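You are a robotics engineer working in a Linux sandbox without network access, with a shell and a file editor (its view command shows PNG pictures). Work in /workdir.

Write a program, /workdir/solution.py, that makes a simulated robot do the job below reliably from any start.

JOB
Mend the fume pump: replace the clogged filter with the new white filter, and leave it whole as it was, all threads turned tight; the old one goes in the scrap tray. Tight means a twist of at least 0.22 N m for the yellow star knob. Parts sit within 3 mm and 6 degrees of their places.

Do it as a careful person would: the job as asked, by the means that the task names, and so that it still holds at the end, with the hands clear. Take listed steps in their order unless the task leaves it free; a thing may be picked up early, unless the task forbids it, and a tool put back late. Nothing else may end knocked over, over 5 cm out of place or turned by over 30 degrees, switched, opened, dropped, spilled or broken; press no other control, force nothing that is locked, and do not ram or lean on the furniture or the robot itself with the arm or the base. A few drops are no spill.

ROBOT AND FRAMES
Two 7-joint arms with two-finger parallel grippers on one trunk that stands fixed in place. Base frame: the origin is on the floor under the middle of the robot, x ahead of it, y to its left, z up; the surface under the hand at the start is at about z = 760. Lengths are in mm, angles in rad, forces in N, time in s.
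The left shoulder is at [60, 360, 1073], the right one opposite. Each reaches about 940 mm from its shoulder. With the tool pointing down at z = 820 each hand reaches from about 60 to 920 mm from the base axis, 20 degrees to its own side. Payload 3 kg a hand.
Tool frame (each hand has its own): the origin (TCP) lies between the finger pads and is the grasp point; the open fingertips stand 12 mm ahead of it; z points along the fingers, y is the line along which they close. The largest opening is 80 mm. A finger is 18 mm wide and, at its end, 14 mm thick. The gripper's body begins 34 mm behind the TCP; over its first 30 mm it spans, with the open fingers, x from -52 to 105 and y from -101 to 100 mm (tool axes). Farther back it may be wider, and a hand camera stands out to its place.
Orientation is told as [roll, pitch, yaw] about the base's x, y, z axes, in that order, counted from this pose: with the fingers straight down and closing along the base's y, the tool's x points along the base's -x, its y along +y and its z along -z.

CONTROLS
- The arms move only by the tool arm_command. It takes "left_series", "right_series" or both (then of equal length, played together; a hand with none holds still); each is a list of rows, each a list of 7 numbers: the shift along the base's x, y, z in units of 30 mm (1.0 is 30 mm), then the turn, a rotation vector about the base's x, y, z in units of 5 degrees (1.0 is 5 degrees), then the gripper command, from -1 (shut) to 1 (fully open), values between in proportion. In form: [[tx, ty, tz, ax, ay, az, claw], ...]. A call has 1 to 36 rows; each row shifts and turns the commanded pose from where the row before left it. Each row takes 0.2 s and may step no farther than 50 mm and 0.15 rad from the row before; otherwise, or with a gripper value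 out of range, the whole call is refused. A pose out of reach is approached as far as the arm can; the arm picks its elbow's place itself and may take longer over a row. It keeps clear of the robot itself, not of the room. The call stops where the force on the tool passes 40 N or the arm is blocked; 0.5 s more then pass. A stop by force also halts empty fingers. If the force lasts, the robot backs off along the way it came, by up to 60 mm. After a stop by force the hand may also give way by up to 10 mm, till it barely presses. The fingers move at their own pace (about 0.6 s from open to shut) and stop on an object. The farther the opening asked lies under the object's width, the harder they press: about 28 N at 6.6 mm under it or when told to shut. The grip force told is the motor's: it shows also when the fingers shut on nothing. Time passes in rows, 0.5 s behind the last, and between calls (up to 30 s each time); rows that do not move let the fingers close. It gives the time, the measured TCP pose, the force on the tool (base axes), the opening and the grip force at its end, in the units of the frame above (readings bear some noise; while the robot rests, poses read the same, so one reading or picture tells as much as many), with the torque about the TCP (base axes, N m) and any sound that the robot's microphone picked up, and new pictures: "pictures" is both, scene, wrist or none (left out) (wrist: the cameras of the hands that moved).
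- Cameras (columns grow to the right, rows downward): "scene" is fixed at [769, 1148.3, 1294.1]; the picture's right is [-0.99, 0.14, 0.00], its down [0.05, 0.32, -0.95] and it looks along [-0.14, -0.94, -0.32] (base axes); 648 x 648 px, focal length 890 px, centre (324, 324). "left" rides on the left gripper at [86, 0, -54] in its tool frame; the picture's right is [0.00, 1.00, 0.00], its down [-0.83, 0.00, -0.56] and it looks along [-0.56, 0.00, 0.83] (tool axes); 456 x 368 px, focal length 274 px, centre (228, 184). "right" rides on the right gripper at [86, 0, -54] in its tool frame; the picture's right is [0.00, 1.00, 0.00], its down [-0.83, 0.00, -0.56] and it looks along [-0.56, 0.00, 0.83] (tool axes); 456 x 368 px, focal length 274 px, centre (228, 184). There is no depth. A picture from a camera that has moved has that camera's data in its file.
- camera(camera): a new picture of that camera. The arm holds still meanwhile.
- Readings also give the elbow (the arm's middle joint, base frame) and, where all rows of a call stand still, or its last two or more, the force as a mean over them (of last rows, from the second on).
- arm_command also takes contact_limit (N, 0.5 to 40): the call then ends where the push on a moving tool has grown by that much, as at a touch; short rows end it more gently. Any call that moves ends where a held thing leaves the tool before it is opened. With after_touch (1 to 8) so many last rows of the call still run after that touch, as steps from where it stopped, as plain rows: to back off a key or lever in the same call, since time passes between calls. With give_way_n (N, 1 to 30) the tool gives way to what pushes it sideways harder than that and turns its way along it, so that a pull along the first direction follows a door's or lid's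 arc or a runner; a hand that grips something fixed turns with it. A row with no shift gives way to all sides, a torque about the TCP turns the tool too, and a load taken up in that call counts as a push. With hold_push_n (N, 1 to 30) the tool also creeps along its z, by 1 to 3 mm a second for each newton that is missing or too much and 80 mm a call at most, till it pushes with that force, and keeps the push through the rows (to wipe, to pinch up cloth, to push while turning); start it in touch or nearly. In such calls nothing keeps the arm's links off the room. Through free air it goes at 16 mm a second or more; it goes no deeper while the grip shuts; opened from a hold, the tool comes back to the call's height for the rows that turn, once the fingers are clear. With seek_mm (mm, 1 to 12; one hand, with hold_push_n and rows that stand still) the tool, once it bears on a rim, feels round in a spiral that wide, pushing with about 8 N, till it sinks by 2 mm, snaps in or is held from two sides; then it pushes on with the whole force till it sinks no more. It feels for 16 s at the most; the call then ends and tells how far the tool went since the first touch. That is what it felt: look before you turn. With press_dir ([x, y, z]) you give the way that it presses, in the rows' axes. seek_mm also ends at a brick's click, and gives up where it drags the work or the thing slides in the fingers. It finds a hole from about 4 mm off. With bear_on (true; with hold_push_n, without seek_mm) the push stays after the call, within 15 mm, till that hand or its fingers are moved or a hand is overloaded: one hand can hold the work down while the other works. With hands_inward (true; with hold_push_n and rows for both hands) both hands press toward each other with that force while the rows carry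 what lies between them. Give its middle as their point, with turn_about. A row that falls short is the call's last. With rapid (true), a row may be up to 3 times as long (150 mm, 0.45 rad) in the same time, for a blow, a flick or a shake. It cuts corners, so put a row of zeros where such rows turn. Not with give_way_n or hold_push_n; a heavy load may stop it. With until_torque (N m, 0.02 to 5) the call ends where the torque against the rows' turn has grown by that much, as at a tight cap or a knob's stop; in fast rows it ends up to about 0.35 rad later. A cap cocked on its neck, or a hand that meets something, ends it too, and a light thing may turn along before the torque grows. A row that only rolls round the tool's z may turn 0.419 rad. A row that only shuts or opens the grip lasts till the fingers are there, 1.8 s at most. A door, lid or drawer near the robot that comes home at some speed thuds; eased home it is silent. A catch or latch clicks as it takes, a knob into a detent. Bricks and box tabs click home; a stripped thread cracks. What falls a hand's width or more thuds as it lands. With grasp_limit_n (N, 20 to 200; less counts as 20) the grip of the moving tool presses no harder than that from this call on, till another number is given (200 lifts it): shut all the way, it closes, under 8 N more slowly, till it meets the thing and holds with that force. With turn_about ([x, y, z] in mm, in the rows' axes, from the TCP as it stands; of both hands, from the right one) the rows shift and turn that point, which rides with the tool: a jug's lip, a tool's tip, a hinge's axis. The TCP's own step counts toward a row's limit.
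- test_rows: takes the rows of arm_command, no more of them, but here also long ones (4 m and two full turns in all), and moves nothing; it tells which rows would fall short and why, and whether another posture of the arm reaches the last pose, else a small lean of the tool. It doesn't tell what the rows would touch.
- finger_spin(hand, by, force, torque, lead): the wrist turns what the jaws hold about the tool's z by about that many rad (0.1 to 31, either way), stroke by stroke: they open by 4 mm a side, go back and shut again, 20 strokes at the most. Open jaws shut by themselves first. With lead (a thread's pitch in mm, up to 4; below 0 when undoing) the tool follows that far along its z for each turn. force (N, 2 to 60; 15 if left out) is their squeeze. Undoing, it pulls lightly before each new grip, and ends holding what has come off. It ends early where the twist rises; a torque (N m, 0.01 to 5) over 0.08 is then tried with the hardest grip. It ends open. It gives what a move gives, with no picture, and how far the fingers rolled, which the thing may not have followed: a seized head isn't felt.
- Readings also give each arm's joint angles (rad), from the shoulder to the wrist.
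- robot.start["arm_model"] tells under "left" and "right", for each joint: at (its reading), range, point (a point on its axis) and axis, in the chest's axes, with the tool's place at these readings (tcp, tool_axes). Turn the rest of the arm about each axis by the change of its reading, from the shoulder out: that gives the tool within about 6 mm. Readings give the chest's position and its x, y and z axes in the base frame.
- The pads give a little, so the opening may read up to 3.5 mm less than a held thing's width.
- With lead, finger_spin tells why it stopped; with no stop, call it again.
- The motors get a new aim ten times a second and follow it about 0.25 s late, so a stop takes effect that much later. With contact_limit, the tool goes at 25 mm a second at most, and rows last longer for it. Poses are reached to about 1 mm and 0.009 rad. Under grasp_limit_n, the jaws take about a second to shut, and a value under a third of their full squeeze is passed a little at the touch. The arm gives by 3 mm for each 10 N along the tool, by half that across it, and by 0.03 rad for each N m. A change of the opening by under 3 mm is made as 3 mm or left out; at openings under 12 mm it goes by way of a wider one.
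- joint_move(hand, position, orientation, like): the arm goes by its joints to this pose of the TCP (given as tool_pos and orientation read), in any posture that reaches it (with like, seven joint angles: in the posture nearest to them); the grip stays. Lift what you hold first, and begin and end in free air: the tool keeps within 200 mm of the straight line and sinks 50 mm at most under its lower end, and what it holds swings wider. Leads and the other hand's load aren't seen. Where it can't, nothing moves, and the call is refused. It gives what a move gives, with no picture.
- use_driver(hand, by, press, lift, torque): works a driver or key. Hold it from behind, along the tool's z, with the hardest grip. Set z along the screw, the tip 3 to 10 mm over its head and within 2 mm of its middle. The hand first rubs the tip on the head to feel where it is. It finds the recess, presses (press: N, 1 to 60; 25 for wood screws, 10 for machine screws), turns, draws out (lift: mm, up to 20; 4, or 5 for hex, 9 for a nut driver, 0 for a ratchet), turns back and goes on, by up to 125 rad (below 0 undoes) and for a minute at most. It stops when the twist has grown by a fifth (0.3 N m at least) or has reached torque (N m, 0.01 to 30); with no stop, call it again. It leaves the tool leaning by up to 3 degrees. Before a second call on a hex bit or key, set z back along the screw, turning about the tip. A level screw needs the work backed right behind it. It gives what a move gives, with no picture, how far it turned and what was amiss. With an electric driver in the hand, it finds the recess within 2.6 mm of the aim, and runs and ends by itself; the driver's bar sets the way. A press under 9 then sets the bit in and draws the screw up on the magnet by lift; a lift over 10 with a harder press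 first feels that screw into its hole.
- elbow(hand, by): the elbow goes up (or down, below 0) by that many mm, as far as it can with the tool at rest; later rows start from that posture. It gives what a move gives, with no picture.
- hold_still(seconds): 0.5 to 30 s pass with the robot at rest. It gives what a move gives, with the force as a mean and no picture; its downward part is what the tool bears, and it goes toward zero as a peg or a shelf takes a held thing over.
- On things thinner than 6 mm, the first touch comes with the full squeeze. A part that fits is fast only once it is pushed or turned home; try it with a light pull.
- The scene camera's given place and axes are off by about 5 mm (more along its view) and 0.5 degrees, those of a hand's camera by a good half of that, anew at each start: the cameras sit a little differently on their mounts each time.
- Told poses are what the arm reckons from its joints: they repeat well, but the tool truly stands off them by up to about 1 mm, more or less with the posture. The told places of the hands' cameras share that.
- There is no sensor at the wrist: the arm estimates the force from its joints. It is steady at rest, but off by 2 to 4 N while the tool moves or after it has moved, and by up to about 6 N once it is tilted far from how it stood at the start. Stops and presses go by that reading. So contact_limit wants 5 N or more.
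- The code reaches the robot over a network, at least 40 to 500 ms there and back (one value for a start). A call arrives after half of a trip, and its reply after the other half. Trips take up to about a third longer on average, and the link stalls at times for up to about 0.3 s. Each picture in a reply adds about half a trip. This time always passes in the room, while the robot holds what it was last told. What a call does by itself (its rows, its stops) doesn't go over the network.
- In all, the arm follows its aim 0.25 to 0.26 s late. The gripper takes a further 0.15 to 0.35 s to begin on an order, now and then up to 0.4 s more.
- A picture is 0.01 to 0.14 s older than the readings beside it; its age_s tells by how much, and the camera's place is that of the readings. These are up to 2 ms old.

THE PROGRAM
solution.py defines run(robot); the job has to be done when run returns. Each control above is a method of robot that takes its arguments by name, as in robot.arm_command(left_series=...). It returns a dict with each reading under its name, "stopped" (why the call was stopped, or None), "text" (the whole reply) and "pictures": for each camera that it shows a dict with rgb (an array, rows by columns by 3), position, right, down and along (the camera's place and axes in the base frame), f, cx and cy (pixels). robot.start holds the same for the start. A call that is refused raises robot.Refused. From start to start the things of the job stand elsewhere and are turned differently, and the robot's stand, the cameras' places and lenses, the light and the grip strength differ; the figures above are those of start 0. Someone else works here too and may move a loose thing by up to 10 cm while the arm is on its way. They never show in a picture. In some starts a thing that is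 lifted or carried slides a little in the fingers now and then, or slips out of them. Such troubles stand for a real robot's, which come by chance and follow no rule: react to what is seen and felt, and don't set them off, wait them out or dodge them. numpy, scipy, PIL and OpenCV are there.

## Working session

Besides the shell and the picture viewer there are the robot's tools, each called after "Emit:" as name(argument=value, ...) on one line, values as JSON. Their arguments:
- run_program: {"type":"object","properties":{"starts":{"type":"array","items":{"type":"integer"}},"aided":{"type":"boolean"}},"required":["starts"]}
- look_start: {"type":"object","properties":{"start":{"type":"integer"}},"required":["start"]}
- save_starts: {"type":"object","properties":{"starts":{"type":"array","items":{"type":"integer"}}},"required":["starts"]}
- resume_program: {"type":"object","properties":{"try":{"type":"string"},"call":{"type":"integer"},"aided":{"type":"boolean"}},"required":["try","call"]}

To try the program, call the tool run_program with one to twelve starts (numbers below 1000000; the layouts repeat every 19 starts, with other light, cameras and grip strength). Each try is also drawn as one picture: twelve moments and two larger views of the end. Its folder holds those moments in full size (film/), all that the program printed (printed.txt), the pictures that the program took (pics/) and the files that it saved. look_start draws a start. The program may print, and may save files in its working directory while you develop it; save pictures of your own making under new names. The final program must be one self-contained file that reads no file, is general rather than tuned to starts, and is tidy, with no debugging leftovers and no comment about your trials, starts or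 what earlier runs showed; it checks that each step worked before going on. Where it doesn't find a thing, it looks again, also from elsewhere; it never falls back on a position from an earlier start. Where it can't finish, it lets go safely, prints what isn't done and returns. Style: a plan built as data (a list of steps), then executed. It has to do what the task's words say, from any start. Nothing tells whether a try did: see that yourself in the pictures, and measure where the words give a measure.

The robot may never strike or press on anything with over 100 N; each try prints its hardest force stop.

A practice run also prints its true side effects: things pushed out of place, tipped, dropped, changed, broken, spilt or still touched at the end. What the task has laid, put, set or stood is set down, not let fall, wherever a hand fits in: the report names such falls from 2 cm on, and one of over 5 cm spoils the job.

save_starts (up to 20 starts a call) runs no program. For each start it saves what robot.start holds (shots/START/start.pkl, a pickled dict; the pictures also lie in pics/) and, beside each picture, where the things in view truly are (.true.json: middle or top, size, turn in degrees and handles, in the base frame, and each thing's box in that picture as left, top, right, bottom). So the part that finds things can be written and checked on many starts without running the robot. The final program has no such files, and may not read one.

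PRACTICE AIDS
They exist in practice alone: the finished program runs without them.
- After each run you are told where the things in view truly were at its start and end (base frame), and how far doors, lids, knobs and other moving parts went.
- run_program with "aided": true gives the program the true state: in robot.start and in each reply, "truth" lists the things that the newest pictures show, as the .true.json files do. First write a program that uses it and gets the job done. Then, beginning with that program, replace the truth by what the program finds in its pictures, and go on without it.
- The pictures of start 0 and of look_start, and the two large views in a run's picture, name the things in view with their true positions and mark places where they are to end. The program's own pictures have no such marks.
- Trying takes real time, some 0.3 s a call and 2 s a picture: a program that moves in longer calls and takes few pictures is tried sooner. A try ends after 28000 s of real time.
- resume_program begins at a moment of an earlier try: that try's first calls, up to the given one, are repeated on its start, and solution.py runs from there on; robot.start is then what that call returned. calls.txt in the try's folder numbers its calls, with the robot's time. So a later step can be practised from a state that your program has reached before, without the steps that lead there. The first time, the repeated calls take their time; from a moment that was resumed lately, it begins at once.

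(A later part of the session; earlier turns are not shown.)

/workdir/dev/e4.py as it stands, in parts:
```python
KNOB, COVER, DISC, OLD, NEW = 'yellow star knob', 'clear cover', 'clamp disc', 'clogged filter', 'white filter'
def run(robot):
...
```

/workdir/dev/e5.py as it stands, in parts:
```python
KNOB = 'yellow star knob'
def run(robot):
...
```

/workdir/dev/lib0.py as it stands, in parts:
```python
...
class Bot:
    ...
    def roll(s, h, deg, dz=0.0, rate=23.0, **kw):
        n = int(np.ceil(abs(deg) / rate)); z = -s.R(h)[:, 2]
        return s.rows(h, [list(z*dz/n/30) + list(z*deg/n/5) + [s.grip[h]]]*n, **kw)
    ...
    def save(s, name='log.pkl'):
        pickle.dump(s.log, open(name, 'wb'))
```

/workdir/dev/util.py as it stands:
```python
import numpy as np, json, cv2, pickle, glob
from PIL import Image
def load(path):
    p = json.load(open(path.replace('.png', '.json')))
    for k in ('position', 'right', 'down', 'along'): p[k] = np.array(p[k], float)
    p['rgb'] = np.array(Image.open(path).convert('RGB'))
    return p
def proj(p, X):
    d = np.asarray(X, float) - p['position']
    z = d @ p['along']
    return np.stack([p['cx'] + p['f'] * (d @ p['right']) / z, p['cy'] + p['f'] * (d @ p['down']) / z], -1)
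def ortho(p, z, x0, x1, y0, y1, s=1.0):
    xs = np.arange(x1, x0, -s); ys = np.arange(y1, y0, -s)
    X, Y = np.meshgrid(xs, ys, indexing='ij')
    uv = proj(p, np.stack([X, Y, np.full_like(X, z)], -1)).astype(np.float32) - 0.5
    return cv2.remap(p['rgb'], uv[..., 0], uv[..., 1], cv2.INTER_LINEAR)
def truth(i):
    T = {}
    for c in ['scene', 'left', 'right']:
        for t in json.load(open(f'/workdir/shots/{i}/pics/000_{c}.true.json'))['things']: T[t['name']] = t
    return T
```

```bash
cat /workdir/runs/006_start3/log.txt | cut -c1-330
```

```text
{'stopped': None, 'text': 'right hand would fall short: row 1, 2 (row 1: the arm is stretched; short by 117.0 mm and 0.0 rad; no clear posture reaches the last pose from here)', 'right hand would fall short': 'row 1, 2 (row 1: the arm is stretched; short by 117.0 mm and 0.0 rad; no clear posture reaches the last pose from here)'
{'stopped': None, 'text': 'every row is in reach', 'every row is in reach': '', 'truth': [{'name': 'white filter', 'centre': [585.0, 20.0, 848.0], 'size': [52.0, 52.0, 44.0], 'yaw': 101.0, 'tilt': 0, 'foot_top_z': [826.0, 870.0]}, {'name': 'clamp disc', 'centre': [585.0, 20.0, 877.0], 'size': [44.0, 44.0, 14.0], 'yaw': -92.0, 't
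[530.0] grip p=[585.3, 19.7, 926.9] yaw=195.1 F=[-0.4, 0.0, -0.1] T=[0.0, -0.1, -0.01] gap=31.0 gf=31.5 
[533.6] stroke p=[584.8, 20.1, 926.4] yaw=-44.9 F=[-2.8, -3.5, 5.7] T=[0.26, -0.13, -0.07] gap=31.0 gf=32.0 
     true [585.0, 20.0, 916.0] -105.0 [585.0, 57.0, 836.0] -90.0
[540.9] grip p=[585.0, 19.7, 926.1] yaw=195.1 F=[0.9, 0.9, 1.3] T=[0.01, 0.06, -0.01] gap=31.0 gf=31.9 
[544.7] stroke p=[585.1, 19.8, 925.4] yaw=-45.4 F=[-2.8, -0.1, 3.5] T=[0.22, -0.32, 0.09] gap=31.0 gf=31.8 
     true [585.0, 20.0, 915.0] 15.0 [585.0, 57.0, 836.0] -90.0
[551.4] grip p=[585.0, 19.8, 924.4] yaw=195.1 F=[0.9, 1.2, -0.2] T=[-0.08, 0.04, 0.08] gap=31.0 gf=31.2 
[554.5] stroke p=[585.4, 19.5, 923.7] yaw=-45.0 F=[-1.8, -0.9, 0.1] T=[0.31, -0.34, 0.06] gap=31.0 gf=32.2 
     true [585.0, 20.0, 914.0] 135.0 [585.0, 57.0, 836.0] -90.0
[561.5] grip p=[584.6, 19.7, 923.3] yaw=195.0 F=[1.0, -0.2, 0.9] T=[-0.02, 0.04, 0.0] gap=31.0 gf=32.3 
[564.9] stroke p=[585.4, 19.5, 922.3] yaw=-45.3 F=[-2.1, -1.1, 0.5] T=[0.31, -0.35, 0.03] gap=31.0 gf=31.7 
     true [585.0, 20.0, 914.0] -105.0 [585.0, 57.0, 836.0] -90.0
[571.8] grip p=[585.1, 19.7, 922.0] yaw=195.1 F=[-0.1, -1.3, -0.3] T=[-0.07, -0.13, -0.01] gap=31.0 gf=32.1 
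[576.1] stroke p=[585.0, 19.6, 921.2] yaw=-45.0 F=[-2.4, -0.8, 0.4] T=[0.3, -0.22, -0.01] gap=31.0 gf=32.4 
     true [585.0, 20.0, 913.0] 15.0 [585.0, 57.0, 836.0] -90.0
[583.5] grip p=[584.9, 19.7, 920.9] yaw=195.0 F=[0.5, 0.0, 0.1] T=[-0.11, 0.08, 0.07] gap=31.0 gf=31.9 
[586.5] stroke p=[585.2, 19.7, 920.0] yaw=-45.2 F=[-2.2, -1.6, 1.1] T=[0.39, -0.4, 0.03] gap=31.0 gf=32.1 
     true [585.0, 20.0, 912.0] 135.0 [585.0, 57.0, 836.0] -90.0
[593.3] grip p=[585.4, 19.9, 920.2] yaw=195.3 F=[1.1, 0.3, 0.2] T=[0.01, 0.08, 0.01] gap=31.0 gf=31.9 
[596.0] stroke p=[584.8, 19.5, 919.7] yaw=48.5 F=[-2.2, -3.1, 3.4] T=[0.06, -0.18, -0.05] gap=31.0 gf=32.3 stopped in row 8 (right hand): the torque grew by the amount asked; the commanded pose is now the measured one
     true [585.0, 20.0, 912.0] -12.0 [585.0, 57.0, 836.0] -90.0
[598.3] still p=[584.8, 19.5, 919.7] yaw=48.5 F=[-1.5, -3.1, 2.0] T=[0.08, 0.0, -0.01] gap=31.0 gf=31.5 
[599.8] open p=[584.7, 19.5, 919.7] yaw=48.5 F=[-1.3, 0.1, 0.4] T=[-0.09, -0.21, -0.05] gap=46.0 gf=0.1 
     true [585.0, 20.0, 912.0] -12.0 [585.0, 57.0, 836.0] -90.0
[603.8] grip p=[585.2, 19.3, 919.7] yaw=108.8 F=[0.9, 3.1, 1.5] T=[-0.02, -0.27, 0.11] gap=31.0 gf=32.0 
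     true [585.0, 20.0, 912.0] -12.0 [585.0, 57.0, 836.0] -90.0
[605.4] step p=[585.1, 19.3, 919.7] yaw=105.9 F=[2.2, 2.5, 0.9] T=[-0.32, 0.03, 0.11] gap=31.0 gf=32.2 
     true [585.0, 20.0, 912.0] -15.0 [585.0, 57.0, 836.0] -90.0
[606.9] step p=[585.1, 19.3, 919.7] yaw=102.8 F=[-1.6, -1.5, 2.2] T=[0.31, -0.3, 0.17] gap=31.0 gf=31.7 
[608.0] step p=[585.2, 19.2, 919.7] yaw=100.0 F=[-2.1, -3.2, 3.5] T=[0.21, -0.11, 0.3] gap=31.0 gf=32.0 
[609.1] step p=[585.1, 19.2, 919.7] yaw=97.2 F=[1.3, 2.1, 0.9] T=[-0.31, -0.23, 0.09] gap=31.0 gf=32.3 
     true [585.0, 20.0, 912.0] -23.0 [585.0, 57.0, 836.0] -90.0
[610.6] step p=[585.1, 19.2, 919.7] yaw=94.3 F=[-0.6, -1.5, 1.6] T=[-0.03, 0.34, 0.16] gap=31.0 gf=31.8 
[611.7] step p=[585.1, 19.2, 919.7] yaw=91.4 F=[-2.5, -1.2, 1.6] T=[-0.02, -0.3, 0.44] gap=31.0 gf=32.0 
[612.7] step p=[585.1, 19.2, 919.6] yaw=88.3 F=[-1.3, 1.2, 0.9] T=[-0.07, -0.48, 0.29] gap=31.0 gf=31.7 
     true [585.0, 20.0, 912.0] -32.0 [585.0, 57.0, 836.0] -90.0
[614.2] step p=[585.1, 19.2, 919.6] yaw=85.3 F=[-0.8, 1.3, 0.6] T=[-0.18, -0.42, 0.43] gap=31.0 gf=31.7 
[615.3] step p=[585.0, 19.2, 919.6] yaw=82.4 F=[-0.2, 2.2, 0.3] T=[-0.24, -0.32, 0.51] gap=31.0 gf=31.7 
[616.3] step p=[585.0, 19.2, 919.6] yaw=79.4 F=[-0.9, -0.2, 0.7] T=[0.1, -0.01, 0.39] gap=31.0 gf=32.1 
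     true [585.0, 20.0, 912.0] -41.0 [585.0, 57.0, 836.0] -90.0
     true [585.0, 20.0, 912.0] -41.0 [585.0, 57.0, 836.0] -90.0
[618.8] open p=[585.1, 19.2, 919.7] yaw=78.7 F=[-0.4, 0.9, 0.4] T=[-0.15, -0.21, -0.05] gap=46.0 gf=0.0 
     true [585.0, 20.0, 912.0] -41.0 [585.0, 57.0, 836.0] -90.0
[620.9] grip p=[585.0, 19.2, 919.6] yaw=78.7 F=[0.5, 2.9, 0.5] T=[-0.04, -0.07, -0.03] gap=31.0 gf=32.3 
[621.9] undo p=[585.0, 19.2, 919.6] yaw=80.1 F=[-0.6, 1.4, 1.2] T=[-0.38, 0.04, -0.24] gap=31.0 gf=31.9 
     true [585.0, 20.0, 912.0] -39.0 [585.0, 57.0, 836.0] -90.0
[623.5] undo p=[585.0, 19.2, 919.6] yaw=82.0 F=[-0.2, 1.3, 0.3] T=[-0.48, 0.05, -0.39] gap=31.0 gf=32.5 
[624.5] undo p=[585.1, 19.2, 919.6] yaw=84.2 F=[-0.2, 1.8, 0.8] T=[-0.15, -0.24, -0.2] gap=31.0 gf=32.2 
[625.5] undo p=[585.1, 19.2, 919.6] yaw=86.1 F=[0.8, 1.2, 0.4] T=[-0.25, 0.2, -0.28] gap=31.0 gf=32.1 
     true [585.0, 20.0, 912.0] -34.0 [585.0, 57.0, 836.0] -90.0
[627.2] undo p=[585.1, 19.2, 919.6] yaw=88.2 F=[2.7, 5.0, 0.2] T=[-0.27, -0.19, -0.14] gap=31.0 gf=31.8 
[628.2] undo p=[585.0, 19.3, 919.6] yaw=90.3 F=[-2.7, 0.1, 1.5] T=[0.08, -0.17, -0.08] gap=31.0 gf=32.1 
[629.2] undo p=[585.0, 19.3, 919.6] yaw=92.3 F=[-1.8, -2.6, 1.8] T=[0.12, 0.11, -0.22] gap=31.0 gf=31.9 
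     true [585.0, 20.0, 912.0] -28.0 [585.0, 57.0, 836.0] -90.0
[630.8] undo p=[585.0, 19.3, 919.6] yaw=94.3 F=[0.0, 2.2, 1.1] T=[-0.3, -0.23, -0.24] gap=31.0 gf=32.3 
[631.9] undo p=[585.0, 19.3, 919.6] yaw=96.4 F=[0.3, 1.9, 0.4] T=[-0.07, -0.33, -0.06] gap=31.0 gf=32.1 
[632.9] undo p=[585.0, 19.3, 919.7] yaw=98.3 F=[2.7, 3.6, 0.5] T=[-0.33, -0.04, -0.23] gap=31.0 gf=31.7 
     true [585.0, 20.0, 912.0] -22.0 [585.0, 57.0, 836.0] -90.0
[634.6] undo p=[585.0, 19.3, 919.7] yaw=100.4 F=[0.3, 2.4, 0.9] T=[0.04, -0.35, 0.16] gap=31.0 gf=31.9 
[635.7] undo p=[585.0, 19.3, 919.7] yaw=102.5 F=[1.5, 3.7, 0.4] T=[-0.44, -0.03, 0.09] gap=31.0 gf=32.0 
[637.2] undo p=[585.3, 19.6, 919.8] yaw=162.7 F=[-0.4, 2.6, 0.9] T=[-0.23, -0.27, 0.11] gap=31.0 gf=32.0 
     true [585.0, 20.0, 912.0] 42.0 [585.0, 57.0, 836.0] -90.0
[653.6] spin p=[584.4, 20.0, 919.1] yaw=129.8 F=[0.1, 0.1, 0.0] T=[0.0, -0.1, -0.05] gap=48.1 gf=0.0 fingers rolled: 1.536
strokes: 3
stopped: the twist at the wrist rose to the torque asked for
     true [585.0, 20.0, 912.0] -51.0 [585.0, 57.0, 836.0] -89.0
[655.8] grip p=[584.4, 20.0, 919.1] yaw=129.7 F=[-1.4, -3.1, 1.7] T=[0.46, -0.02, -0.14] gap=31.0 gf=32.3 
[656.9] undo p=[584.4, 19.8, 919.0] yaw=131.0 F=[2.0, 4.7, 0.4] T=[-0.04, -0.24, -0.18] gap=31.0 gf=32.0 
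[658.0] undo p=[584.4, 19.7, 919.0] yaw=132.9 F=[0.1, 0.8, 0.8] T=[-0.6, 0.04, -0.49] gap=31.0 gf=32.6 
[659.0] undo p=[584.2, 19.5, 918.9] yaw=135.0 F=[-1.0, -4.0, 2.9] T=[-0.03, 0.33, -0.44] gap=30.8 gf=32.0 
[660.0] undo p=[584.5, 19.2, 918.8] yaw=136.9 F=[-1.8, -4.5, 3.4] T=[0.29, 0.13, -0.36] gap=30.8 gf=31.6 
[661.0] undo p=[584.4, 19.0, 918.7] yaw=139.0 F=[0.2, 4.2, 0.9] T=[-0.53, -0.14, -0.38] gap=30.8 gf=32.1 
[662.0] undo p=[585.2, 19.5, 918.5] yaw=140.9 F=[0.0, -2.4, 1.0] T=[-0.59, 0.07, -0.41] gap=30.8 gf=32.1 
[663.1] undo p=[585.1, 20.0, 918.5] yaw=143.4 F=[3.3, 4.0, 1.0] T=[-0.58, -0.13, -0.04] gap=30.8 gf=32.2 
[664.2] undo p=[585.3, 20.1, 918.7] yaw=145.2 F=[1.8, 3.4, 0.1] T=[-0.61, -0.07, -0.28] gap=30.8 gf=31.9 
[665.2] undo p=[585.4, 20.3, 918.6] yaw=147.3 F=[1.3, -3.6, 0.7] T=[0.3, 0.04, -0.13] gap=30.8 gf=31.4 
[666.3] undo p=[585.0, 20.1, 918.6] yaw=149.1 F=[-1.2, -0.4, 0.5] T=[0.4, -0.34, -0.1] gap=30.8 gf=31.8 
     true [585.0, 20.0, 912.0] -32.0 [581.0, 56.0, 836.0] -83.0
```

```bash
cd /workdir; cat >> dev/util.py <<'EOF'
def entries(run):
    L = pickle.load(open(f'/workdir/runs/{run}/log.pkl', 'rb'))
    out = []
    for r in L:
        for c, p in r['pictures'].items():
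            if c == 'scene': continue
            t = r.get('truth') or []
            T = {}
            for x in t:
                if x['name'] not in T or 'centre' in x: T[x['name']] = x
            out.append((c, r, T))
    return out
EOF
python3 -c "
import sys; sys.path.insert(0,'dev')
from util import *
E=entries('004_start3')
for i,(c,r,T) in enumerate(E): print(i,c[0],np.round(r[c+'_tool_pos']).astype(int).tolist(),int(r[c+'_finger_gap']),end=' | ')
ims=[]
for i in (8,):
    c,r,T=E[i]; p=r['pictures'][c]
    for k in ('position','right','down','along'): p[k]=np.array(p[k])
    o=ortho(p,816,585-70,585+70,20-70,20+150,0.2).copy()
    for y in range(-60,150,20): cv2.putText(o,str(y),(int((150-y)*5),12),0,0.4,(0,0,255)); cv2.line(o,(int((150-y)*5),0),(int((150-y)*5),700),(0,255,255),1)
    for x in range(-60,70,20): cv2.putText(o,str(x),(0,int((70-x)*5)),0,0.4,(0,0,255)); cv2.line(o,(0,int((70-x)*5)),(1100,int((70-x)*5)),(0,255,255),1)
    ims.append(o)
Image.fromarray(np.vstack(ims)).save('tmp/z.png')
"
```

```text
0 r [585, 20, 934] 33 | 1 r [585, 20, 960] 33 | 2 r [600, -380, 960] 33 | 3 r [600, -381, 792] 33 | 4 r [600, -380, 781] 33 | 5 r [599, -380, 832] 60 | 6 r [600, -380, 960] 60 | 7 r [586, 20, 1006] 60 | 8 r [585, 21, 927] 60 | 9 r [585, 20, 904] 60 | 10 r [585, 20, 918] 27 | 11 r [585, 20, 1005] 27 | 12 r [620, -191, 900] 27 | 13 r [620, -190, 854] 27 | 14 r [621, -190, 844] 26 | 15 r [619, -190, 892] 59 | 16 r [621, -190, 960] 59 | 17 r [584, 20, 945] 49 | 18 r [585, 20, 912] 49 | 19 r [585, 20, 887] 49 | 20 r [585, 20, 901] 18 | 21 r [585, 20, 945] 18 | 22 r [519, -250, 945] 18 | 23 r [520, -250, 787] 18 | 24 r [520, -250, 776] 18 | 25 r [520, -250, 826] 50 | 26 r [520, -250, 900] 50 | 27 r [480, -200, 900] 50 | 28 l [585, 20, 976] 80 | 29 l [585,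 20, 897] 80 | 30 l [585, 20, 872] 80 | 31 l [585, 19, 886] 51 | 32 l [585, 20, 975] 51 | 33 l [615, 265, 975] 51 | 34 l [615, 266, 819] 51 | 35 l [615, 266, 809] 51 | 36 l [615, 265, 858] 80 | 37 l [499, 300, 1000] 80 | 38 r [490, -95, 975] 80 | 39 r [489, -95, 833] 80 | 40 r [488, -95, 807] 80 | 41 r [489, -95, 823] 50 | 42 r [489, -95, 975] 50 | 43 r [584, 20, 975] 50 | 44 r [585, 20, 930] 50 | 45 r [586, 20, 874] 50 | 46 r [584, 20, 950] 80 | 47 r [521, -250, 945] 50 | 48 r [520, -250, 802] 50 | 49 r [520, -251, 776] 50 | 50 r [519, -250, 792] 17 | 51 r [520, -250, 945] 17 | 52 r [586, 20, 945] 17 | 53 r [585, 20, 932] 17 | 54 r [585, 20, 886] 17 | 55 r [586, 20, 960] 50 | 56 r [620, -190, 1005] 59 | 57 r [620, -190, 867] 59 | 58 r [619, -190, 844] 59 | 59 r [620, -190, 858] 26 | 60 r [621, -192, 1005] 26 | 61 r [585, 21, 1005] 26 | 62 r [584, 20, 934] 26 | 63 r [585, 20, 904] 26 | 64 r [585, 20, 960] 59 | 65 r [600, -380, 960] 59 | 66 r [600, -380, 807] 59 | 67 r [600, -380, 781] 59 | 68 r [601, -380, 796] 33 | 69 r [599, -380, 961] 33 | 70 r [586, 20, 960] 33 | 71 r [585, 20, 938] 33 | 72 r [585, 20, 928] 33 | 
```

View /workdir/tmp/z.png

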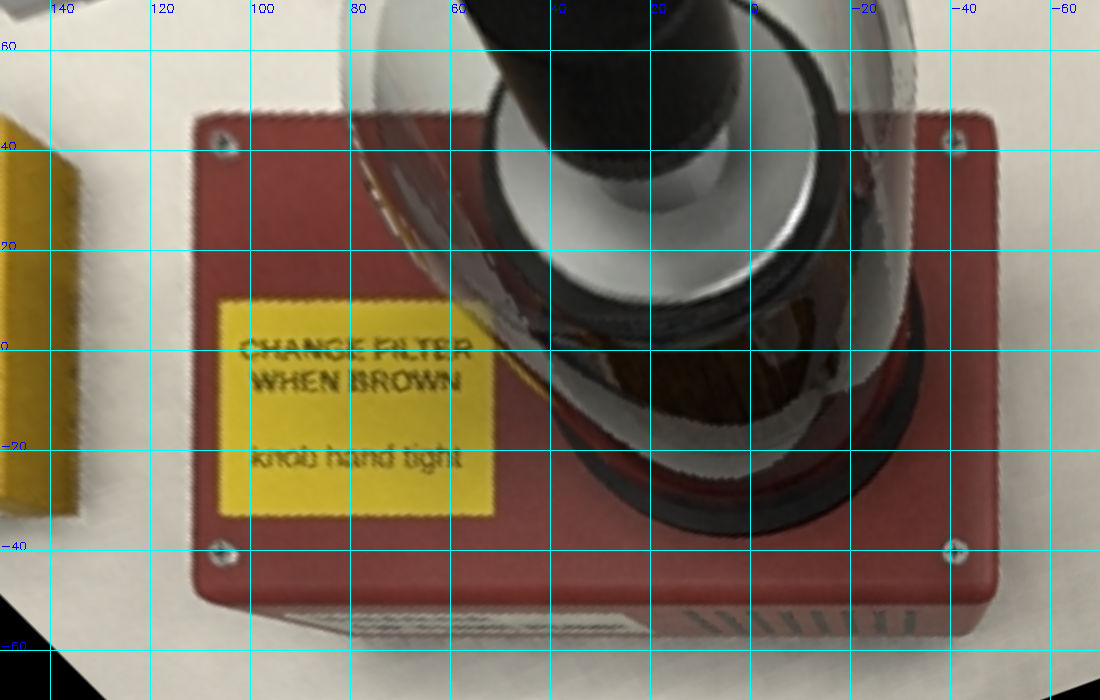

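```bash
cd /workdir; cat > dev/p1_vision.py <<'EOF'
"""Mend the fume pump: swap the clogged filter for the new one and close the pump again.

Lengths are in mm and angles in degrees unless a name says otherwise.  Every part is
found in the hand cameras by fitting its outline; the job itself is the list PLAN.
"""
from dataclasses import dataclass, field

import cv2
import numpy as np
from scipy.ndimage import map_coordinates
from scipy.optimize import least_squares
from scipy.spatial.transform import Rotation

BENCH = 760.0
UP = np.array([0.0, 0.0, 1.0])


# ---------------------------------------------------------------- poses

def turn(axis, degrees):
    return Rotation.from_rotvec(np.radians(degrees) * np.asarray(axis, float)).as_matrix()


def unit(v):
    return v / np.maximum(np.linalg.norm(v, axis=-1, keepdims=True), 1e-9)


def wrap(angle, period=360.0):
    return (angle + period / 2) % period - period / 2


def at_height(xy, z):
    return np.array([xy[0], xy[1], z], float)


@dataclass
class Pose:
    """A frame: R holds its axes as columns, p is its origin."""
    R: np.ndarray
    p: np.ndarray

    def __matmul__(self, other):
        return Pose(self.R @ other.R, self.R @ other.p + self.p)

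    def inverse(self):
        return Pose(self.R.T, -self.R.T @ self.p)

    def place(self, points):
        return np.asarray(points, float) @ self.R.T + self.p

    def local(self, points):
        return (np.asarray(points, float) - self.p) @ self.R

    def shifted(self, by):
        return Pose(self.R, self.p + by)

    @property
    def tilt(self):
        return np.degrees(np.arccos(np.clip(self.R[2, 2], -1, 1)))

    @property
    def heading(self):
        return np.degrees(np.arctan2(self.R[1, 0], self.R[0, 0]))


def upright(xy, z, heading=0.0):
    return Pose(turn(UP, heading), at_height(xy, z))


# ---------------------------------------------------------------- the things

@dataclass(frozen=True)
class Drum:
    """A piece of a part: a cylinder about the part's axis, or a six-lobed star."""
    radius: float
    low: float
    high: float
    lobe: float = 0.0
    glass: bool = False

    def reach(self, phi):
        return self.radius + self.lobe * np.cos(6 * phi)


@dataclass(frozen=True)
class Part:
    name: str
    drums: tuple
    bore: float          # radius of the hole that shows on top
    tone: str            # the picture channel in which the part stands out
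    seat: float          # height of its foot above the bench when it sits on the pump
    grip_height: float   # of the tool point above its foot
    grip_width: float
    leans: tuple         # of the tool, in order of preference

    @property
    def height(self):
        return max(d.high for d in self.drums)

    @property
    def radius(self):
        return max(d.radius + d.lobe for d in self.drums)


FILTER_DRUMS = (Drum(26, 0, 3), Drum(24.5, 3, 41), Drum(26, 41, 44))
KNOB = Part("yellow star knob", (Drum(9, 0, 11), Drum(15.7, 11, 22, lobe=2.3)),
            0, "yellow", 141, 22, 32, (0,))
COVER = Part("clear cover", (Drum(36, 0, 65, glass=True), Drum(14, 68, 81)),
             4, "dark", 60, 83, 27, (0, 15))
DISC = Part("clamp disc", (Drum(22, 0, 3), Drum(9.5, 3, 14)), 3.6, "metal", 110, 16.5, 18, (0, 15))
OLD = Part("clogged filter", FILTER_DRUMS, 14, "dark", 66, 47, 51, (30,))
NEW = Part("white filter", FILTER_DRUMS, 14, "dark", 66, 47, 51, (30,))

# The pump's frame has its origin on the bench under the stud and its y along the housing.
PUMP_TOP = 56.0
PUMP_BOX = (-48.0, 48.0, -52.0, 110.0)
LABEL = (-33.0, 10.0, 48.5, 103.5)
SCREWS = [(x, y) for x in (-41.0, 41.0) for y in (-43.5, 102.5)]
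SCREW_RADIUS = 2.7
RING_RADIUS = 39.0
STUD_TOP = 151.0
TRAY_HALF = (48.0, 55.0)
TRAY_RIM = 20.0
TRAY_FLOOR = 2.0


# ---------------------------------------------------------------- pictures

def sample(image, uv):
    """Bilinear values of a one-channel image at pixel places (..., 2)."""
    return map_coordinates(image, [uv[..., 1] - 0.5, uv[..., 0] - 0.5], order=1, mode="nearest")


class View:
    """One picture of a hand camera, with the tool's pose at that moment."""

    def __init__(self, picture, tool, gap, mount):
        self.rgb = np.asarray(picture["rgb"], np.float32)
        self.focal = float(picture["f"])
        self.centre = np.array([picture["cx"], picture["cy"]], float)
        axes = np.column_stack([picture[k] for k in ("right", "down", "along")]).astype(float)
        self.told = Pose(Rotation.from_matrix(axes).as_matrix(), np.array(picture["position"], float))
        self.tool, self.gap = tool, gap
        self.cache = {}
        self.remount(mount)

    def mounted(self, mount):
        return self.told @ Pose(Rotation.from_rotvec(mount[3:], degrees=True).as_matrix(), mount[:3])

    def remount(self, mount):
        """Takes over the camera's offset on its mount: three shifts and three turns."""
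        self.eye = self.mounted(mount)
        self.clear = np.ones(self.rgb.shape[:2], np.uint8)
        self.clear[:2] = self.clear[-2:] = self.clear[:, :2] = self.clear[:, -2:] = 0
        pad = self.gap / 2
        for side in (-1, 1):
            for xs, ys, zs in (((-10, 10), (pad - 1, pad + 16), (-7.5, 13)),
                               ((-12, 12), (pad + 4, pad + 17), (-10, -4)),
                               ((-12, 12), (pad + 6, pad + 28), (-36, -9))):
                corners = [(x, side * y, z) for x in xs for y in ys for z in zs]
                hull = cv2.convexHull(self.project(self.tool.place(corners)).astype(np.int32))
                cv2.fillConvexPoly(self.clear, hull, 0)

    def project(self, points, eye=None):
        seen = (eye or self.eye).local(points)
        return self.centre + self.focal * seen[..., :2] / np.maximum(seen[..., 2:], 1.0)

    def pick(self, image, uv):
        """Nearest values of an image at pixel places; places outside give the border's."""
        rows, columns = image.shape[:2]
        return image[np.clip(uv[..., 1], 0, rows - 1).astype(int), np.clip(uv[..., 0], 0, columns - 1).astype(int)]

    def shows(self, points):
        return self.pick(self.clear, self.project(points)) > 0

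    def tone(self, name):
        """A channel that is high on things of one kind, whatever the light."""
        if name not in self.cache:
            soft = cv2.GaussianBlur(self.rgb, (0, 0), 0.7)
            bright = soft.sum(2) > np.percentile(soft.sum(2), 85)
            white = np.median(soft[bright], axis=0)
            cast = np.clip(white / white.mean(), 0.88, 1.12)
            r, g, b = np.moveaxis(soft / cast / max(white.mean(), 120), 2, 0)
            total = r + g + b + 0.12
            grey = (r + g + b) / 3
            self.cache.update(
                yellow=np.clip(3 * (np.minimum(r, 1.3 * g) - b) / total - 3 * np.maximum(r - 1.6 * g, 0) / total, 0, 1),
                red=np.clip(4 * (r - 1.3 * np.maximum(g, b)) / total, 0, 1),
                dark=-np.log(grey + 0.15) / 1.5, metal=-np.log(grey + 0.15),
                green_light=g, red_light=r, grey=grey, colour=(soft / cast).std(2) / (soft.mean(2) + 12))
        return self.cache[name]

    def slope(self, name):
        """The smoothed gradient of a tone, as (rows, columns, 2)."""
        key = ("slope", name)
        if key not in self.cache:
            soft = cv2.GaussianBlur(self.tone(name), (0, 0), 1.0)
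            self.cache[key] = np.dstack([cv2.Sobel(soft, cv2.CV_32F, 1, 0), cv2.Sobel(soft, cv2.CV_32F, 0, 1)]) / 8
        return self.cache[key]

    def from_above(self, image, z, origin, shape, step):
        """The image laid on the level z (rows along x, columns along y), and where it is valid."""
        x, y = np.meshgrid(origin[0] + step * np.arange(shape[0]), origin[1] + step * np.arange(shape[1]), indexing="ij")
        uv = self.project(np.dstack([x, y, np.full_like(x, z)]))
        valid = self.pick(self.clear, uv).astype(np.float32)
        return sample(image, uv) * valid, valid

    def normals(self, points, tangents, outward):
        """Pixel places of edge points and their unit normals, pointing away from the thing."""
        uv = self.project(points)
        along = unit(self.project(points + 0.1 * tangents) - uv)
        normal = np.stack([along[:, 1], -along[:, 0]], 1)
        away = np.sum(normal * (self.project(points + 0.1 * outward) - uv), 1)
        return uv, normal * np.where(away < 0, -1, 1)[:, None]

    def edges(self, tone, uv, normal, sign, reach, least):
        """How far along each normal the best edge lies, and whether there is one.

        sign is 1 where the tone must fall outwards, -1 where it must rise, 0 for either.
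        """
        offsets = np.arange(-reach - 1, reach + 1.01, 0.5)
        profile = sample(self.tone(tone), uv[:, None] + offsets[:, None] * normal[:, None])
        fall = profile[:, :-2] - profile[:, 2:]
        fall = np.where(sign[:, None] == 0, np.abs(fall), fall * sign[:, None])
        before, here, after = fall[:, :-2], fall[:, 1:-1], fall[:, 2:]
        offsets = offsets[2:-2]
        peak = (here >= before) & (here > after) & (here > least)
        merit = np.where(peak, np.sqrt(np.abs(here)) * np.exp(-(offsets / reach) ** 2), 0)
        rows, best = np.arange(len(uv)), merit.argmax(1)
        bend = np.minimum(before - 2 * here + after, -1e-9)[rows, best]
        found = merit[rows, best] > 0
        return offsets[best] + np.where(found, 0.25 * (before - after)[rows, best] / bend, 0), found


# ---------------------------------------------------------------- finding the pump and the tray

def circle(radius, height, count, centre=(0, 0)):
    """Points, tangents and outward directions of a level circle."""
    phi = np.linspace(0, 2 * np.pi, count, endpoint=False)
    outward = np.stack([np.cos(phi), np.sin(phi), 0 * phi], 1)
    return at_height(centre, height) + radius * outward, np.cross(UP, outward), outward


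def pump_marks(eye):
    """The edges of the pump's label, screws and base ring: (tone, sign, points, tangents, outward)."""
    x0, x1, y0, y1 = LABEL
    corners = np.array([(x0, y0, PUMP_TOP), (x1, y0, PUMP_TOP), (x1, y1, PUMP_TOP), (x0, y1, PUMP_TOP)])
    marks = []
    for a, b in zip(corners, np.roll(corners, -1, 0)):
        tangents = np.tile(unit(b - a), (14, 1))
        points = a + np.linspace(0.08, 0.92, 14)[:, None] * (b - a)
        marks.append(("green_light", 1, points, tangents, np.cross(tangents, UP)))
    marks += [("green_light", 1, *circle(SCREW_RADIUS, PUMP_TOP, 10, xy)) for xy in SCREWS]
    points, tangents, outward = circle(RING_RADIUS, PUMP_TOP, 80)
    near = np.sum((eye - points) * outward, 1) > 5
    return marks + [("red_light", -1, points[near], tangents[near], outward[near])]


def pump_edges(view, pump, reach):
    """Pairs the pump's marks with the edges in a picture: model points, pixel places, normals."""
    pairs = []
    for tone, sign, points, tangents, outward in pump_marks(pump.local(view.eye.p)):
        uv, normal = view.normals(pump.place(points), tangents @ pump.R.T, outward @ pump.R.T)
        offset, found = view.edges(tone, uv, normal, np.full(len(uv), sign), reach, 0.025)
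        uv = uv + offset[:, None] * normal
        found &= (view.pick(view.clear, uv) > 0) & (sample(view.tone("red"), uv + 3 * normal) > 0.25)
        pairs.append((points[found], uv[found], normal[found]))
    return [np.concatenate(column) for column in zip(*pairs)]


def fit_pump(views, pump, mount, free_pump=True, free_mount=False):
    """Refines the pump's pose, the camera's mount, or both.  Also gives each view's count of matches."""
    spread = np.r_[[20.0 if free_pump else 0.05] * 3, [3.0 * free_mount] * 3, [0.35 * free_mount] * 3]
    origin = np.r_[pump.p[:2], pump.heading, np.zeros(6) if free_mount else mount]
    scaled = np.zeros(9)
    if free_mount:
        scaled[3:] = mount / spread[3:]

    def misses(scaled):
        x = origin + spread * scaled
        pose = upright(x[:2], BENCH, x[2])
        return [np.sum((view.project(pose.place(points), view.mounted(x[3:])) - uv) * normal, 1)
                for view, (points, uv, normal) in zip(views, pairs)]

    for reach in (8, 5, 3, 2):
        pairs = [pump_edges(view, pump, reach) for view in views]
        scaled = least_squares(lambda s: np.concatenate(misses(s) + [0.5 * s]), scaled,
                               loss="soft_l1", f_scale=0.5, diff_step=1e-4, max_nfev=30).x
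        x = origin + spread * scaled
        pump, mount = upright(x[:2], BENCH, x[2]), x[3:]
        for view in views:
            view.remount(mount)
    return pump, mount, [int(np.sum(np.abs(miss) < 0.8)) for miss in misses(scaled)]


def match_plan(view, z, stencils, half, headings):
    """Slides weighted stencils over tones seen from above; gives the best score and its pose.

    stencils maps a tone to a function of local x and y that gives its weights.
    """
    step, size = 2.0, 450
    origin = view.eye.p[:2] - step * size / 2
    maps = {tone: view.from_above(np.clip(2.5 * view.tone(tone) - 0.4, 0, 1), z, origin, (size, size), step)[0]
            for tone in stencils}
    x, y = np.meshgrid(*[np.arange(-half, half + 1, step)] * 2, indexing="ij")
    best = (-np.inf, None)
    for heading in headings:
        local = upright((0, 0), 0, heading).local(np.dstack([x, y, 0 * x]))
        score = sum(cv2.filter2D(maps[tone].astype(np.float32), -1, weights(local[..., 0], local[..., 1]),
                                 borderType=cv2.BORDER_CONSTANT) for tone, weights in stencils.items())
        cell = np.unravel_index(score.argmax(), score.shape)
        if score[cell] > best[0]:
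            best = (score[cell], upright(origin + step * np.array(cell), BENCH, heading))
    return best


def within(x, y, box, grow=0.0):
    return (x > box[0] - grow) & (x < box[1] + grow) & (y > box[2] - grow) & (y < box[3] + grow)


def share(mask):
    return (mask / mask.sum()).astype(np.float32)


def spot_pump(view):
    """The pump's rough pose, from its yellow label on the red top, or None."""
    def red(x, y):
        top = within(x, y, PUMP_BOX) & ~within(x, y, LABEL) & (np.hypot(x, y) > RING_RADIUS)
        return share(top) - 0.5 * share(np.hypot(x, y) < RING_RADIUS) \
            - 0.3 * share(within(x, y, PUMP_BOX, 14) & ~within(x, y, PUMP_BOX))

    def yellow(x, y):
        return share(within(x, y, LABEL)) - share(within(x, y, LABEL, 8) & ~within(x, y, LABEL))

    stencils = {"red": red, "yellow": yellow}
    _, rough = match_plan(view, BENCH + PUMP_TOP, stencils, 140, range(0, 360, 10))
    score, pose = match_plan(view, BENCH + PUMP_TOP, stencils, 140, rough.heading + np.arange(-6, 7, 2))
    return pose if score > 1.0 else None


def spot_tray(view):
    """The pose of the yellow scrap tray, or None."""
    box = (-TRAY_HALF[0], TRAY_HALF[0], -TRAY_HALF[1], TRAY_HALF[1])

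    def yellow(x, y):
        return share(within(x, y, box) & ~within(x, y, box, -14)) - share(within(x, y, box, 12) & ~within(x, y, box))

    score, pose = match_plan(view, BENCH + TRAY_RIM, {"yellow": yellow}, 90, range(0, 180, 6))
    return pose if score > 0.65 else None


# ---------------------------------------------------------------- finding the parts

EDGE_FLOOR = {"yellow": 0.06, "dark": 0.02, "metal": 0.015}


def inside(part, points, margin):
    radius, phi = np.hypot(points[..., 0], points[..., 1]), np.arctan2(points[..., 1], points[..., 0])
    hit = np.zeros(radius.shape, bool)
    for drum in part.drums:
        if not drum.glass:
            hit |= (radius < drum.reach(phi) - margin) & (points[..., 2] > drum.low + margin) \
                & (points[..., 2] < drum.high - margin)
    return hit


def outline(part, eye):
    """The edges of a part that an eye sees, in the part's frame: points, tangents, outward, sign."""
    pieces = []
    for drum in part.drums:
        phi = np.linspace(0, 2 * np.pi, 60 if drum.lobe else 40, endpoint=False)
        radial = np.stack([np.cos(phi), np.sin(phi), 0 * phi], 1)
        rim = drum.reach(phi)[:, None] * radial
        tangents = unit(np.roll(rim, -1, 0) - np.roll(rim, 1, 0))
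        outward = np.cross(tangents, UP)
        facing = np.sum((eye - rim) * outward, 1)
        for height, cap in ((drum.low, -1), (drum.high, 1)):
            side_seen, cap_seen = facing > 0, cap * (eye[2] - height) > 0
            keep = (side_seen & (cap < 0)) if drum.glass else (side_seen | cap_seen)
            sign = np.where(side_seen & cap_seen | drum.glass, 0, 1)
            pieces.append([a[keep] for a in (rim + height * UP, tangents, outward + cap * UP, sign)])
        heights = np.arange(drum.low + 2, drum.high - 1.5, 3.5)[:, None]
        for i in np.flatnonzero(facing * np.roll(facing, -1) < 0):
            j = (i + 1) % len(phi)
            foot = rim[i] + (rim[j] - rim[i]) * facing[i] / (facing[i] - facing[j])
            pieces.append([foot + heights * UP, UP + 0 * heights, outward[i] + 0 * heights,
                           np.full(len(heights), 0 if drum.glass else 1)])
    points, tangents, outward, sign = (np.concatenate(column) for column in zip(*pieces))
    rays = unit(eye - points)[:, None] * np.arange(0.7, 60, 0.7)[:, None]
    seen = ~inside(part, points[:, None] + rays, 0.2).any(1) & ~inside(part, points + 0.5 * outward * [1, 1, 0] + 0.0, -0.1)
    sign = np.where(inside(part, (points + 0.5 * outward)[:, None] - rays, 0.0).any(1), 0, sign)
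    if part.tone == "metal":
        sign = 0 * sign
    elif part.tone == "yellow":
        seen &= sign != 0
    edges = [a[seen] for a in (points, tangents, outward, sign)]
    if part.bore and not 0 < eye[2] < part.height + 5:
        level = part.height if eye[2] > 0 else 0
        if level or not part.drums[0].glass:
            hole = (*circle(part.bore, level, 16), np.full(16, 1 if part.tone == "metal" else 0))
            edges = [np.concatenate(pair) for pair in zip(edges, hole)]
    return edges


def outline_in(view, part, pose):
    """The part's edges in a picture: points in the base frame, pixel places, normals, signs."""
    points, tangents, outward, sign = outline(part, pose.local(view.eye.p))
    points = pose.place(points)
    return (points, *view.normals(points, tangents @ pose.R.T, outward @ pose.R.T), sign)


def fit_part(view, part, pose, spread, axes=np.eye(3), reaches=(5, 3, 2, 2)):
    """Fits a part's outline to a picture.  Gives its pose and the share of the outline that agrees.

    spread tells how far it may shift along and turn about the given axes.
    """
    pivot = pose.place((part.height - 6) * UP)
    start, scaled, spread = pose, np.zeros(6), np.asarray(spread, float)

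    def posed(scaled):
        change = spread * scaled
        R = Rotation.from_rotvec(axes @ change[3:], degrees=True).as_matrix()
        return Pose(R @ start.R, R @ (start.p - pivot) + pivot + axes @ change[:3])

    for reach in (*reaches, None):
        points, uv, normal, sign = outline_in(view, part, pose)
        offset, found = view.edges(part.tone, uv, normal, sign, reach or 2, EDGE_FLOOR[part.tone])
        shown = view.pick(view.clear, uv) > 0
        found &= shown
        if found.sum() < 12:
            return pose, 0.0
        if reach is None:
            weight = np.where(sign == 0, 0.5, 1.0) * shown
            return pose, np.sum(weight * (found & (np.abs(offset) < 1.1))) / max(weight.sum(), 0.4 * len(uv))
        local, normal = pose.local(points[found]), normal[found]
        goal, weight = uv[found] + offset[found, None] * normal, np.where(sign[found] == 0, 0.7, 1.0)
        scaled = least_squares(
            lambda s: np.r_[weight * np.sum((view.project(posed(s).place(local)) - goal) * normal, 1), s],
            scaled, loss="soft_l1", f_scale=0.6, diff_step=1e-4, max_nfev=15).x
        pose = posed(scaled)


def core_points(part):
    """Points well inside the piece of a part that shows its tone."""
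    drum = part.drums[1]
    ring = circle(0.7 * (drum.radius - drum.lobe), 0, 6)[0]
    return np.concatenate([ring + (drum.low + k * (drum.high - drum.low)) * UP for k in (0.25, 0.75)])


def tone_fits(view, part, uv):
    """Whether the picture has the part's tone at these pixel places."""
    if part.tone == "yellow":
        return view.pick(view.tone("yellow"), uv) > 0.35
    if part.tone == "dark":
        return view.pick(view.tone("grey"), uv) < 0.42
    return (view.pick(view.tone("colour"), uv) < 0.09) & (view.pick(view.tone("grey"), uv) > 0.12)


def rate_shifts(view, part, pose, shifts):
    """How well the picture shows the part at each of the shifted poses, from 0 to 1."""
    rating = np.zeros(len(shifts))
    core = view.project(pose.place(core_points(part)) + shifts[:, None])
    shown = view.pick(view.clear, core) > 0
    likely = np.flatnonzero((tone_fits(view, part, core) & shown).sum(1) > 0.7 * np.maximum(shown.sum(1), 6))
    if len(likely):
        points, _, normal, sign = outline_in(view, part, pose.shifted(shifts[likely].mean(0)))
        uv = view.project(points + (shifts[likely] - shifts[likely].mean(0))[:, None])
        slope = view.pick(view.slope(part.tone), uv)
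        fall = -np.sum(slope * normal, 2)
        fall = np.where(sign == 0, np.abs(fall), np.maximum(fall, 0))
        merit = fall / (fall + 1.5 * EDGE_FLOOR[part.tone]) * (fall / (np.linalg.norm(slope, axis=2) + 1e-6)) ** 4
        weight = np.where(sign == 0, 0.5, 1.0) * view.pick(view.clear, uv)
        rating[likely] = np.sum(merit * weight, 1) / np.maximum(weight.sum(1), 0.4 * len(points))
    return rating


def grid(*axes):
    return np.stack(np.meshgrid(*axes, indexing="ij"), -1).reshape(-1, len(axes))


def best_fit(view, part, guesses, spread, axes=np.eye(3), tries=3):
    """Refines the best of the (rating, pose) guesses; gives the pose that agrees best, and its rating."""
    best = (None, 0.0)
    for rating, guess in sorted(guesses, key=lambda g: -g[0])[:tries]:
        if rating > 0.15:
            pose, agreement = fit_part(view, part, guess, spread, axes)
            rating = (agreement + rate_shifts(view, part, pose, np.zeros((1, 3)))[0]) / 2
            best = max(best, (pose, rating), key=lambda b: b[1])
    return best


def spins(part):
    return [turn(UP, angle) for angle in (range(0, 60, 12) if part is KNOB else (0,))]


def seek_resting(view, part, stances, centre, radius, allowed=None):
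    """Looks for a part in any of the stances (poses over the origin) within a radius of a place."""
    tile = min(radius, 30.0)
    count = int(np.ceil((radius - tile) / (2 * tile)))
    guesses = []
    for middle in centre[:2] + 2 * tile * grid(*[np.arange(-count, count + 1)] * 2):
        middle = at_height(middle, 0)
        corners = middle + stances[0].p + grid((-tile, 0, tile), (-tile, 0, tile), (part.height / 2,))
        if not view.shows(corners).any():
            continue
        step = 2.2 * np.linalg.norm(corners[4] - view.eye.p) / view.focal
        shifts = grid(*[np.arange(-tile, tile + step, step)] * 2, (0,))
        if allowed is not None:
            shifts = shifts[allowed(middle + shifts)]
        for stance in stances if len(shifts) else ():
            rating = rate_shifts(view, part, stance.shifted(middle), shifts)
            guesses.append((rating.max(), stance.shifted(middle + shifts[rating.argmax()])))
    return best_fit(view, part, guesses, (8, 8, 0.1, 0.1, 0.1, 20 * (part is KNOB or len(stances) > 1)))


def seek_held(view, part, expected):
    """Looks for a part between the fingers, where it may have slid or tipped."""
    axes = view.tool.R
    level = unit(np.cross(axes[:, 1], expected.R[:, 2]))
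    frame = np.column_stack([level, axes[:, 1], expected.R[:, 2]])
    shifts = grid(np.arange(-8, 8.1, 0.8), (0,), np.arange(-10, 4.1, 0.8)) @ frame.T
    guesses = []
    for tip in np.arange(-36, 37, 3):
        R = turn(axes[:, 1], tip)
        pose = Pose(R @ expected.R, R @ (expected.p - view.tool.p) + view.tool.p)
        rating = rate_shifts(view, part, pose, shifts) - 0.004 * np.linalg.norm(shifts, axis=1) - 0.002 * abs(tip)
        guesses.append((rating.max(), pose.shifted(shifts[rating.argmax()])))
    return best_fit(view, part, guesses, (2, 0.5, 1, 0.5, 2, 5 * (part is KNOB)), frame)
EOF
cat > dev/vt.py <<'EOF'
import sys, time; sys.path.insert(0, '/workdir/dev')
import p1_vision as V
from p1_vision import *
from util import entries
from PIL import Image
R0 = np.diag([-1.0, 1.0, -1.0])
def mkview(c, r, mount=np.zeros(6)):
    tool = Pose(Rotation.from_euler('xyz', r[c + '_orientation']).as_matrix() @ R0, np.array(r[c + '_tool_pos'], float))
    return View(r['pictures'][c], tool, r[c + '_finger_gap'], mount)
def draw(view, items, scale=2, crop=None):
    im = cv2.resize(view.rgb.astype(np.uint8), None, fx=scale, fy=scale, interpolation=cv2.INTER_CUBIC)
    for part, pose in items:
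        if pose is None: continue
        _, uv, n, sign = outline_in(view, part, pose)
        ok = view.pick(view.clear, uv) > 0
        for p, s, o in zip(uv, sign, ok):
            cv2.circle(im, tuple(((p * scale - 0.5) * 16).astype(int)), 16, (0, 0, 255) if not o else (0, 255, 0) if s else (255, 0, 255), -1, cv2.LINE_AA, 4)
    if crop is not None:
        c, h = crop; im = cv2.getRectSubPix(im, (2 * h, 2 * h), tuple(map(float, c * scale)))
    return im
def sheet(ims, cols, out='/workdir/tmp/z.png'):
    ims = ims + [0 * ims[0]] * (-len(ims) % cols)
    Image.fromarray(np.vstack([np.hstack(ims[i:i + cols]) for i in range(0, len(ims), cols)])).save(out)
EOF
cat > dev/t1.py <<'EOF'
from vt import *
# fit the pump's model from views with the true pump pose
runs = {}
for s in (1, 5, 10, 12, 14):
    E = entries(f'005_start{s}'); P = E[-1][2].get('clear cover') or E[2][2]['clear cover']
    P = E[4][2]['yellow star knob']['centre']
    runs[s] = ([mkview(c, r) for c, r, T in E[3:7] if c == 'right'], upright(P, BENCH))
E = entries('004_start3'); runs[3] = ([mkview(*E[i][:2]) for i in (0, 7, 8, 17, 18, 19, 43, 44, 46, 64)], upright((585, 20), BENCH))
def setm(m):
    V.PUMP_TOP = m[0]; V.LABEL = tuple(m[1:5]); V.SCREWS = [(x, y) for x in (-m[5], m[5]) for y in m[6:8]]; V.SCREW_RADIUS = m[8]; V.RING_RADIUS = m[9]
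m = np.array([56, -33, 10, 48.5, 103.5, 41, -43.5, 102.5, 2.7, 39.]); mounts = {s: np.zeros(6) for s in runs}
def marks(view, pump): return np.concatenate([k[2] for k in V.pump_marks(eyes[id(view)])])
for reach in (8, 6, 4, 3, 2, 2):
    setm(m); obs = []; eyes = {}
    for s, (views, pump) in runs.items():
        for v in views:
            v.remount(mounts[s]); eyes[id(v)] = pump.local(v.eye.p)
            pts, uv, n = V.pump_edges(v, pump, reach); allp = marks(v, pump)
            idx = [np.argmin(np.linalg.norm(allp - p, axis=1)) for p in pts]
            obs.append((s, v, pump, np.array(idx, int), uv, n, allp))
    def model(m, allp, m0):
        q = allp.copy(); q[:, 2] = m[0]
        q[:56, 0] = m[1] + (allp[:56, 0] - m0[1]) / (m0[2] - m0[1]) * (m[2] - m[1]); q[:56, 1] = m[3] + (allp[:56, 1] - m0[3]) / (m0[4] - m0[3]) * (m[4] - m[3])
        q[56:96] = np.concatenate([circle(m[8], m[0], 10, (x, y))[0] for x in (-m[5], m[5]) for y in m[6:8]])
        q[96:, :2] *= m[9] / m0[9]
        return q
    m0 = m.copy(); keys = list(runs)
    def res(x):
        out = []
        for s, v, pump, idx, uv, n, allp in obs:
            mo = x[10 + 6 * keys.index(s):][:6]
            out.append(np.sum((v.project(pump.place(model(x[:10], allp, m0)[idx]), v.mounted(mo)) - uv) * n, 1))
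        return np.concatenate(out + [x[10:] / np.tile([3, 3, 3, .35, .35, .35], len(keys))])
    x = least_squares(res, np.r_[m, np.concatenate([mounts[s] for s in keys])], loss='soft_l1', f_scale=0.5, max_nfev=15).x
    m = x[:10]; mounts = {s: x[10 + 6 * i:][:6] for i, s in enumerate(keys)}
    r = res(x); print(reach, len(r), np.median(np.abs(r)).round(3), m.round(2))
for s in keys: print(s, mounts[s].round(2))
EOF
cd dev; time python3 t1.py
```

```text
8 2526 0.252 [ 55.63 -34.34   9.9   49.69 106.    42.01 -45.03 104.83   2.12  38.85]
6 2689 0.251 [ 55.73 -34.29   9.92  49.57 105.86  41.98 -44.99 104.99   2.6   38.92]
4 2697 0.254 [ 55.74 -34.28   9.93  49.57 105.86  41.98 -44.99 105.     2.61  38.91]
3 2694 0.255 [ 55.74 -34.27   9.93  49.57 105.86  41.98 -44.99 105.01   2.61  38.91]
2 2686 0.252 [ 55.73 -34.27   9.94  49.58 105.87  41.98 -44.99 105.03   2.62  38.91]
2 2683 0.249 [ 55.73 -34.27   9.94  49.58 105.87  41.98 -45.   105.03   2.62  38.9 ]
1 [ 0.82 -2.47 -1.39  0.04 -0.52 -0.12]
5 [-0.06 -2.71  4.3  -0.06  0.15 -0.68]
10 [-1.66 -2.43  1.01 -0.26  0.15 -0.38]
12 [ 0.93 -0.84 -2.81 -0.28 -0.03 -0.15]
14 [ 1.3   0.69  3.31 -0.05 -0.32 -0.02]
3 [-2.52 -1.39 -5.37 -0.19 -0.09  0.04]
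real	0m11.812s
user	0m14.214s
sys	0m0.628s
```

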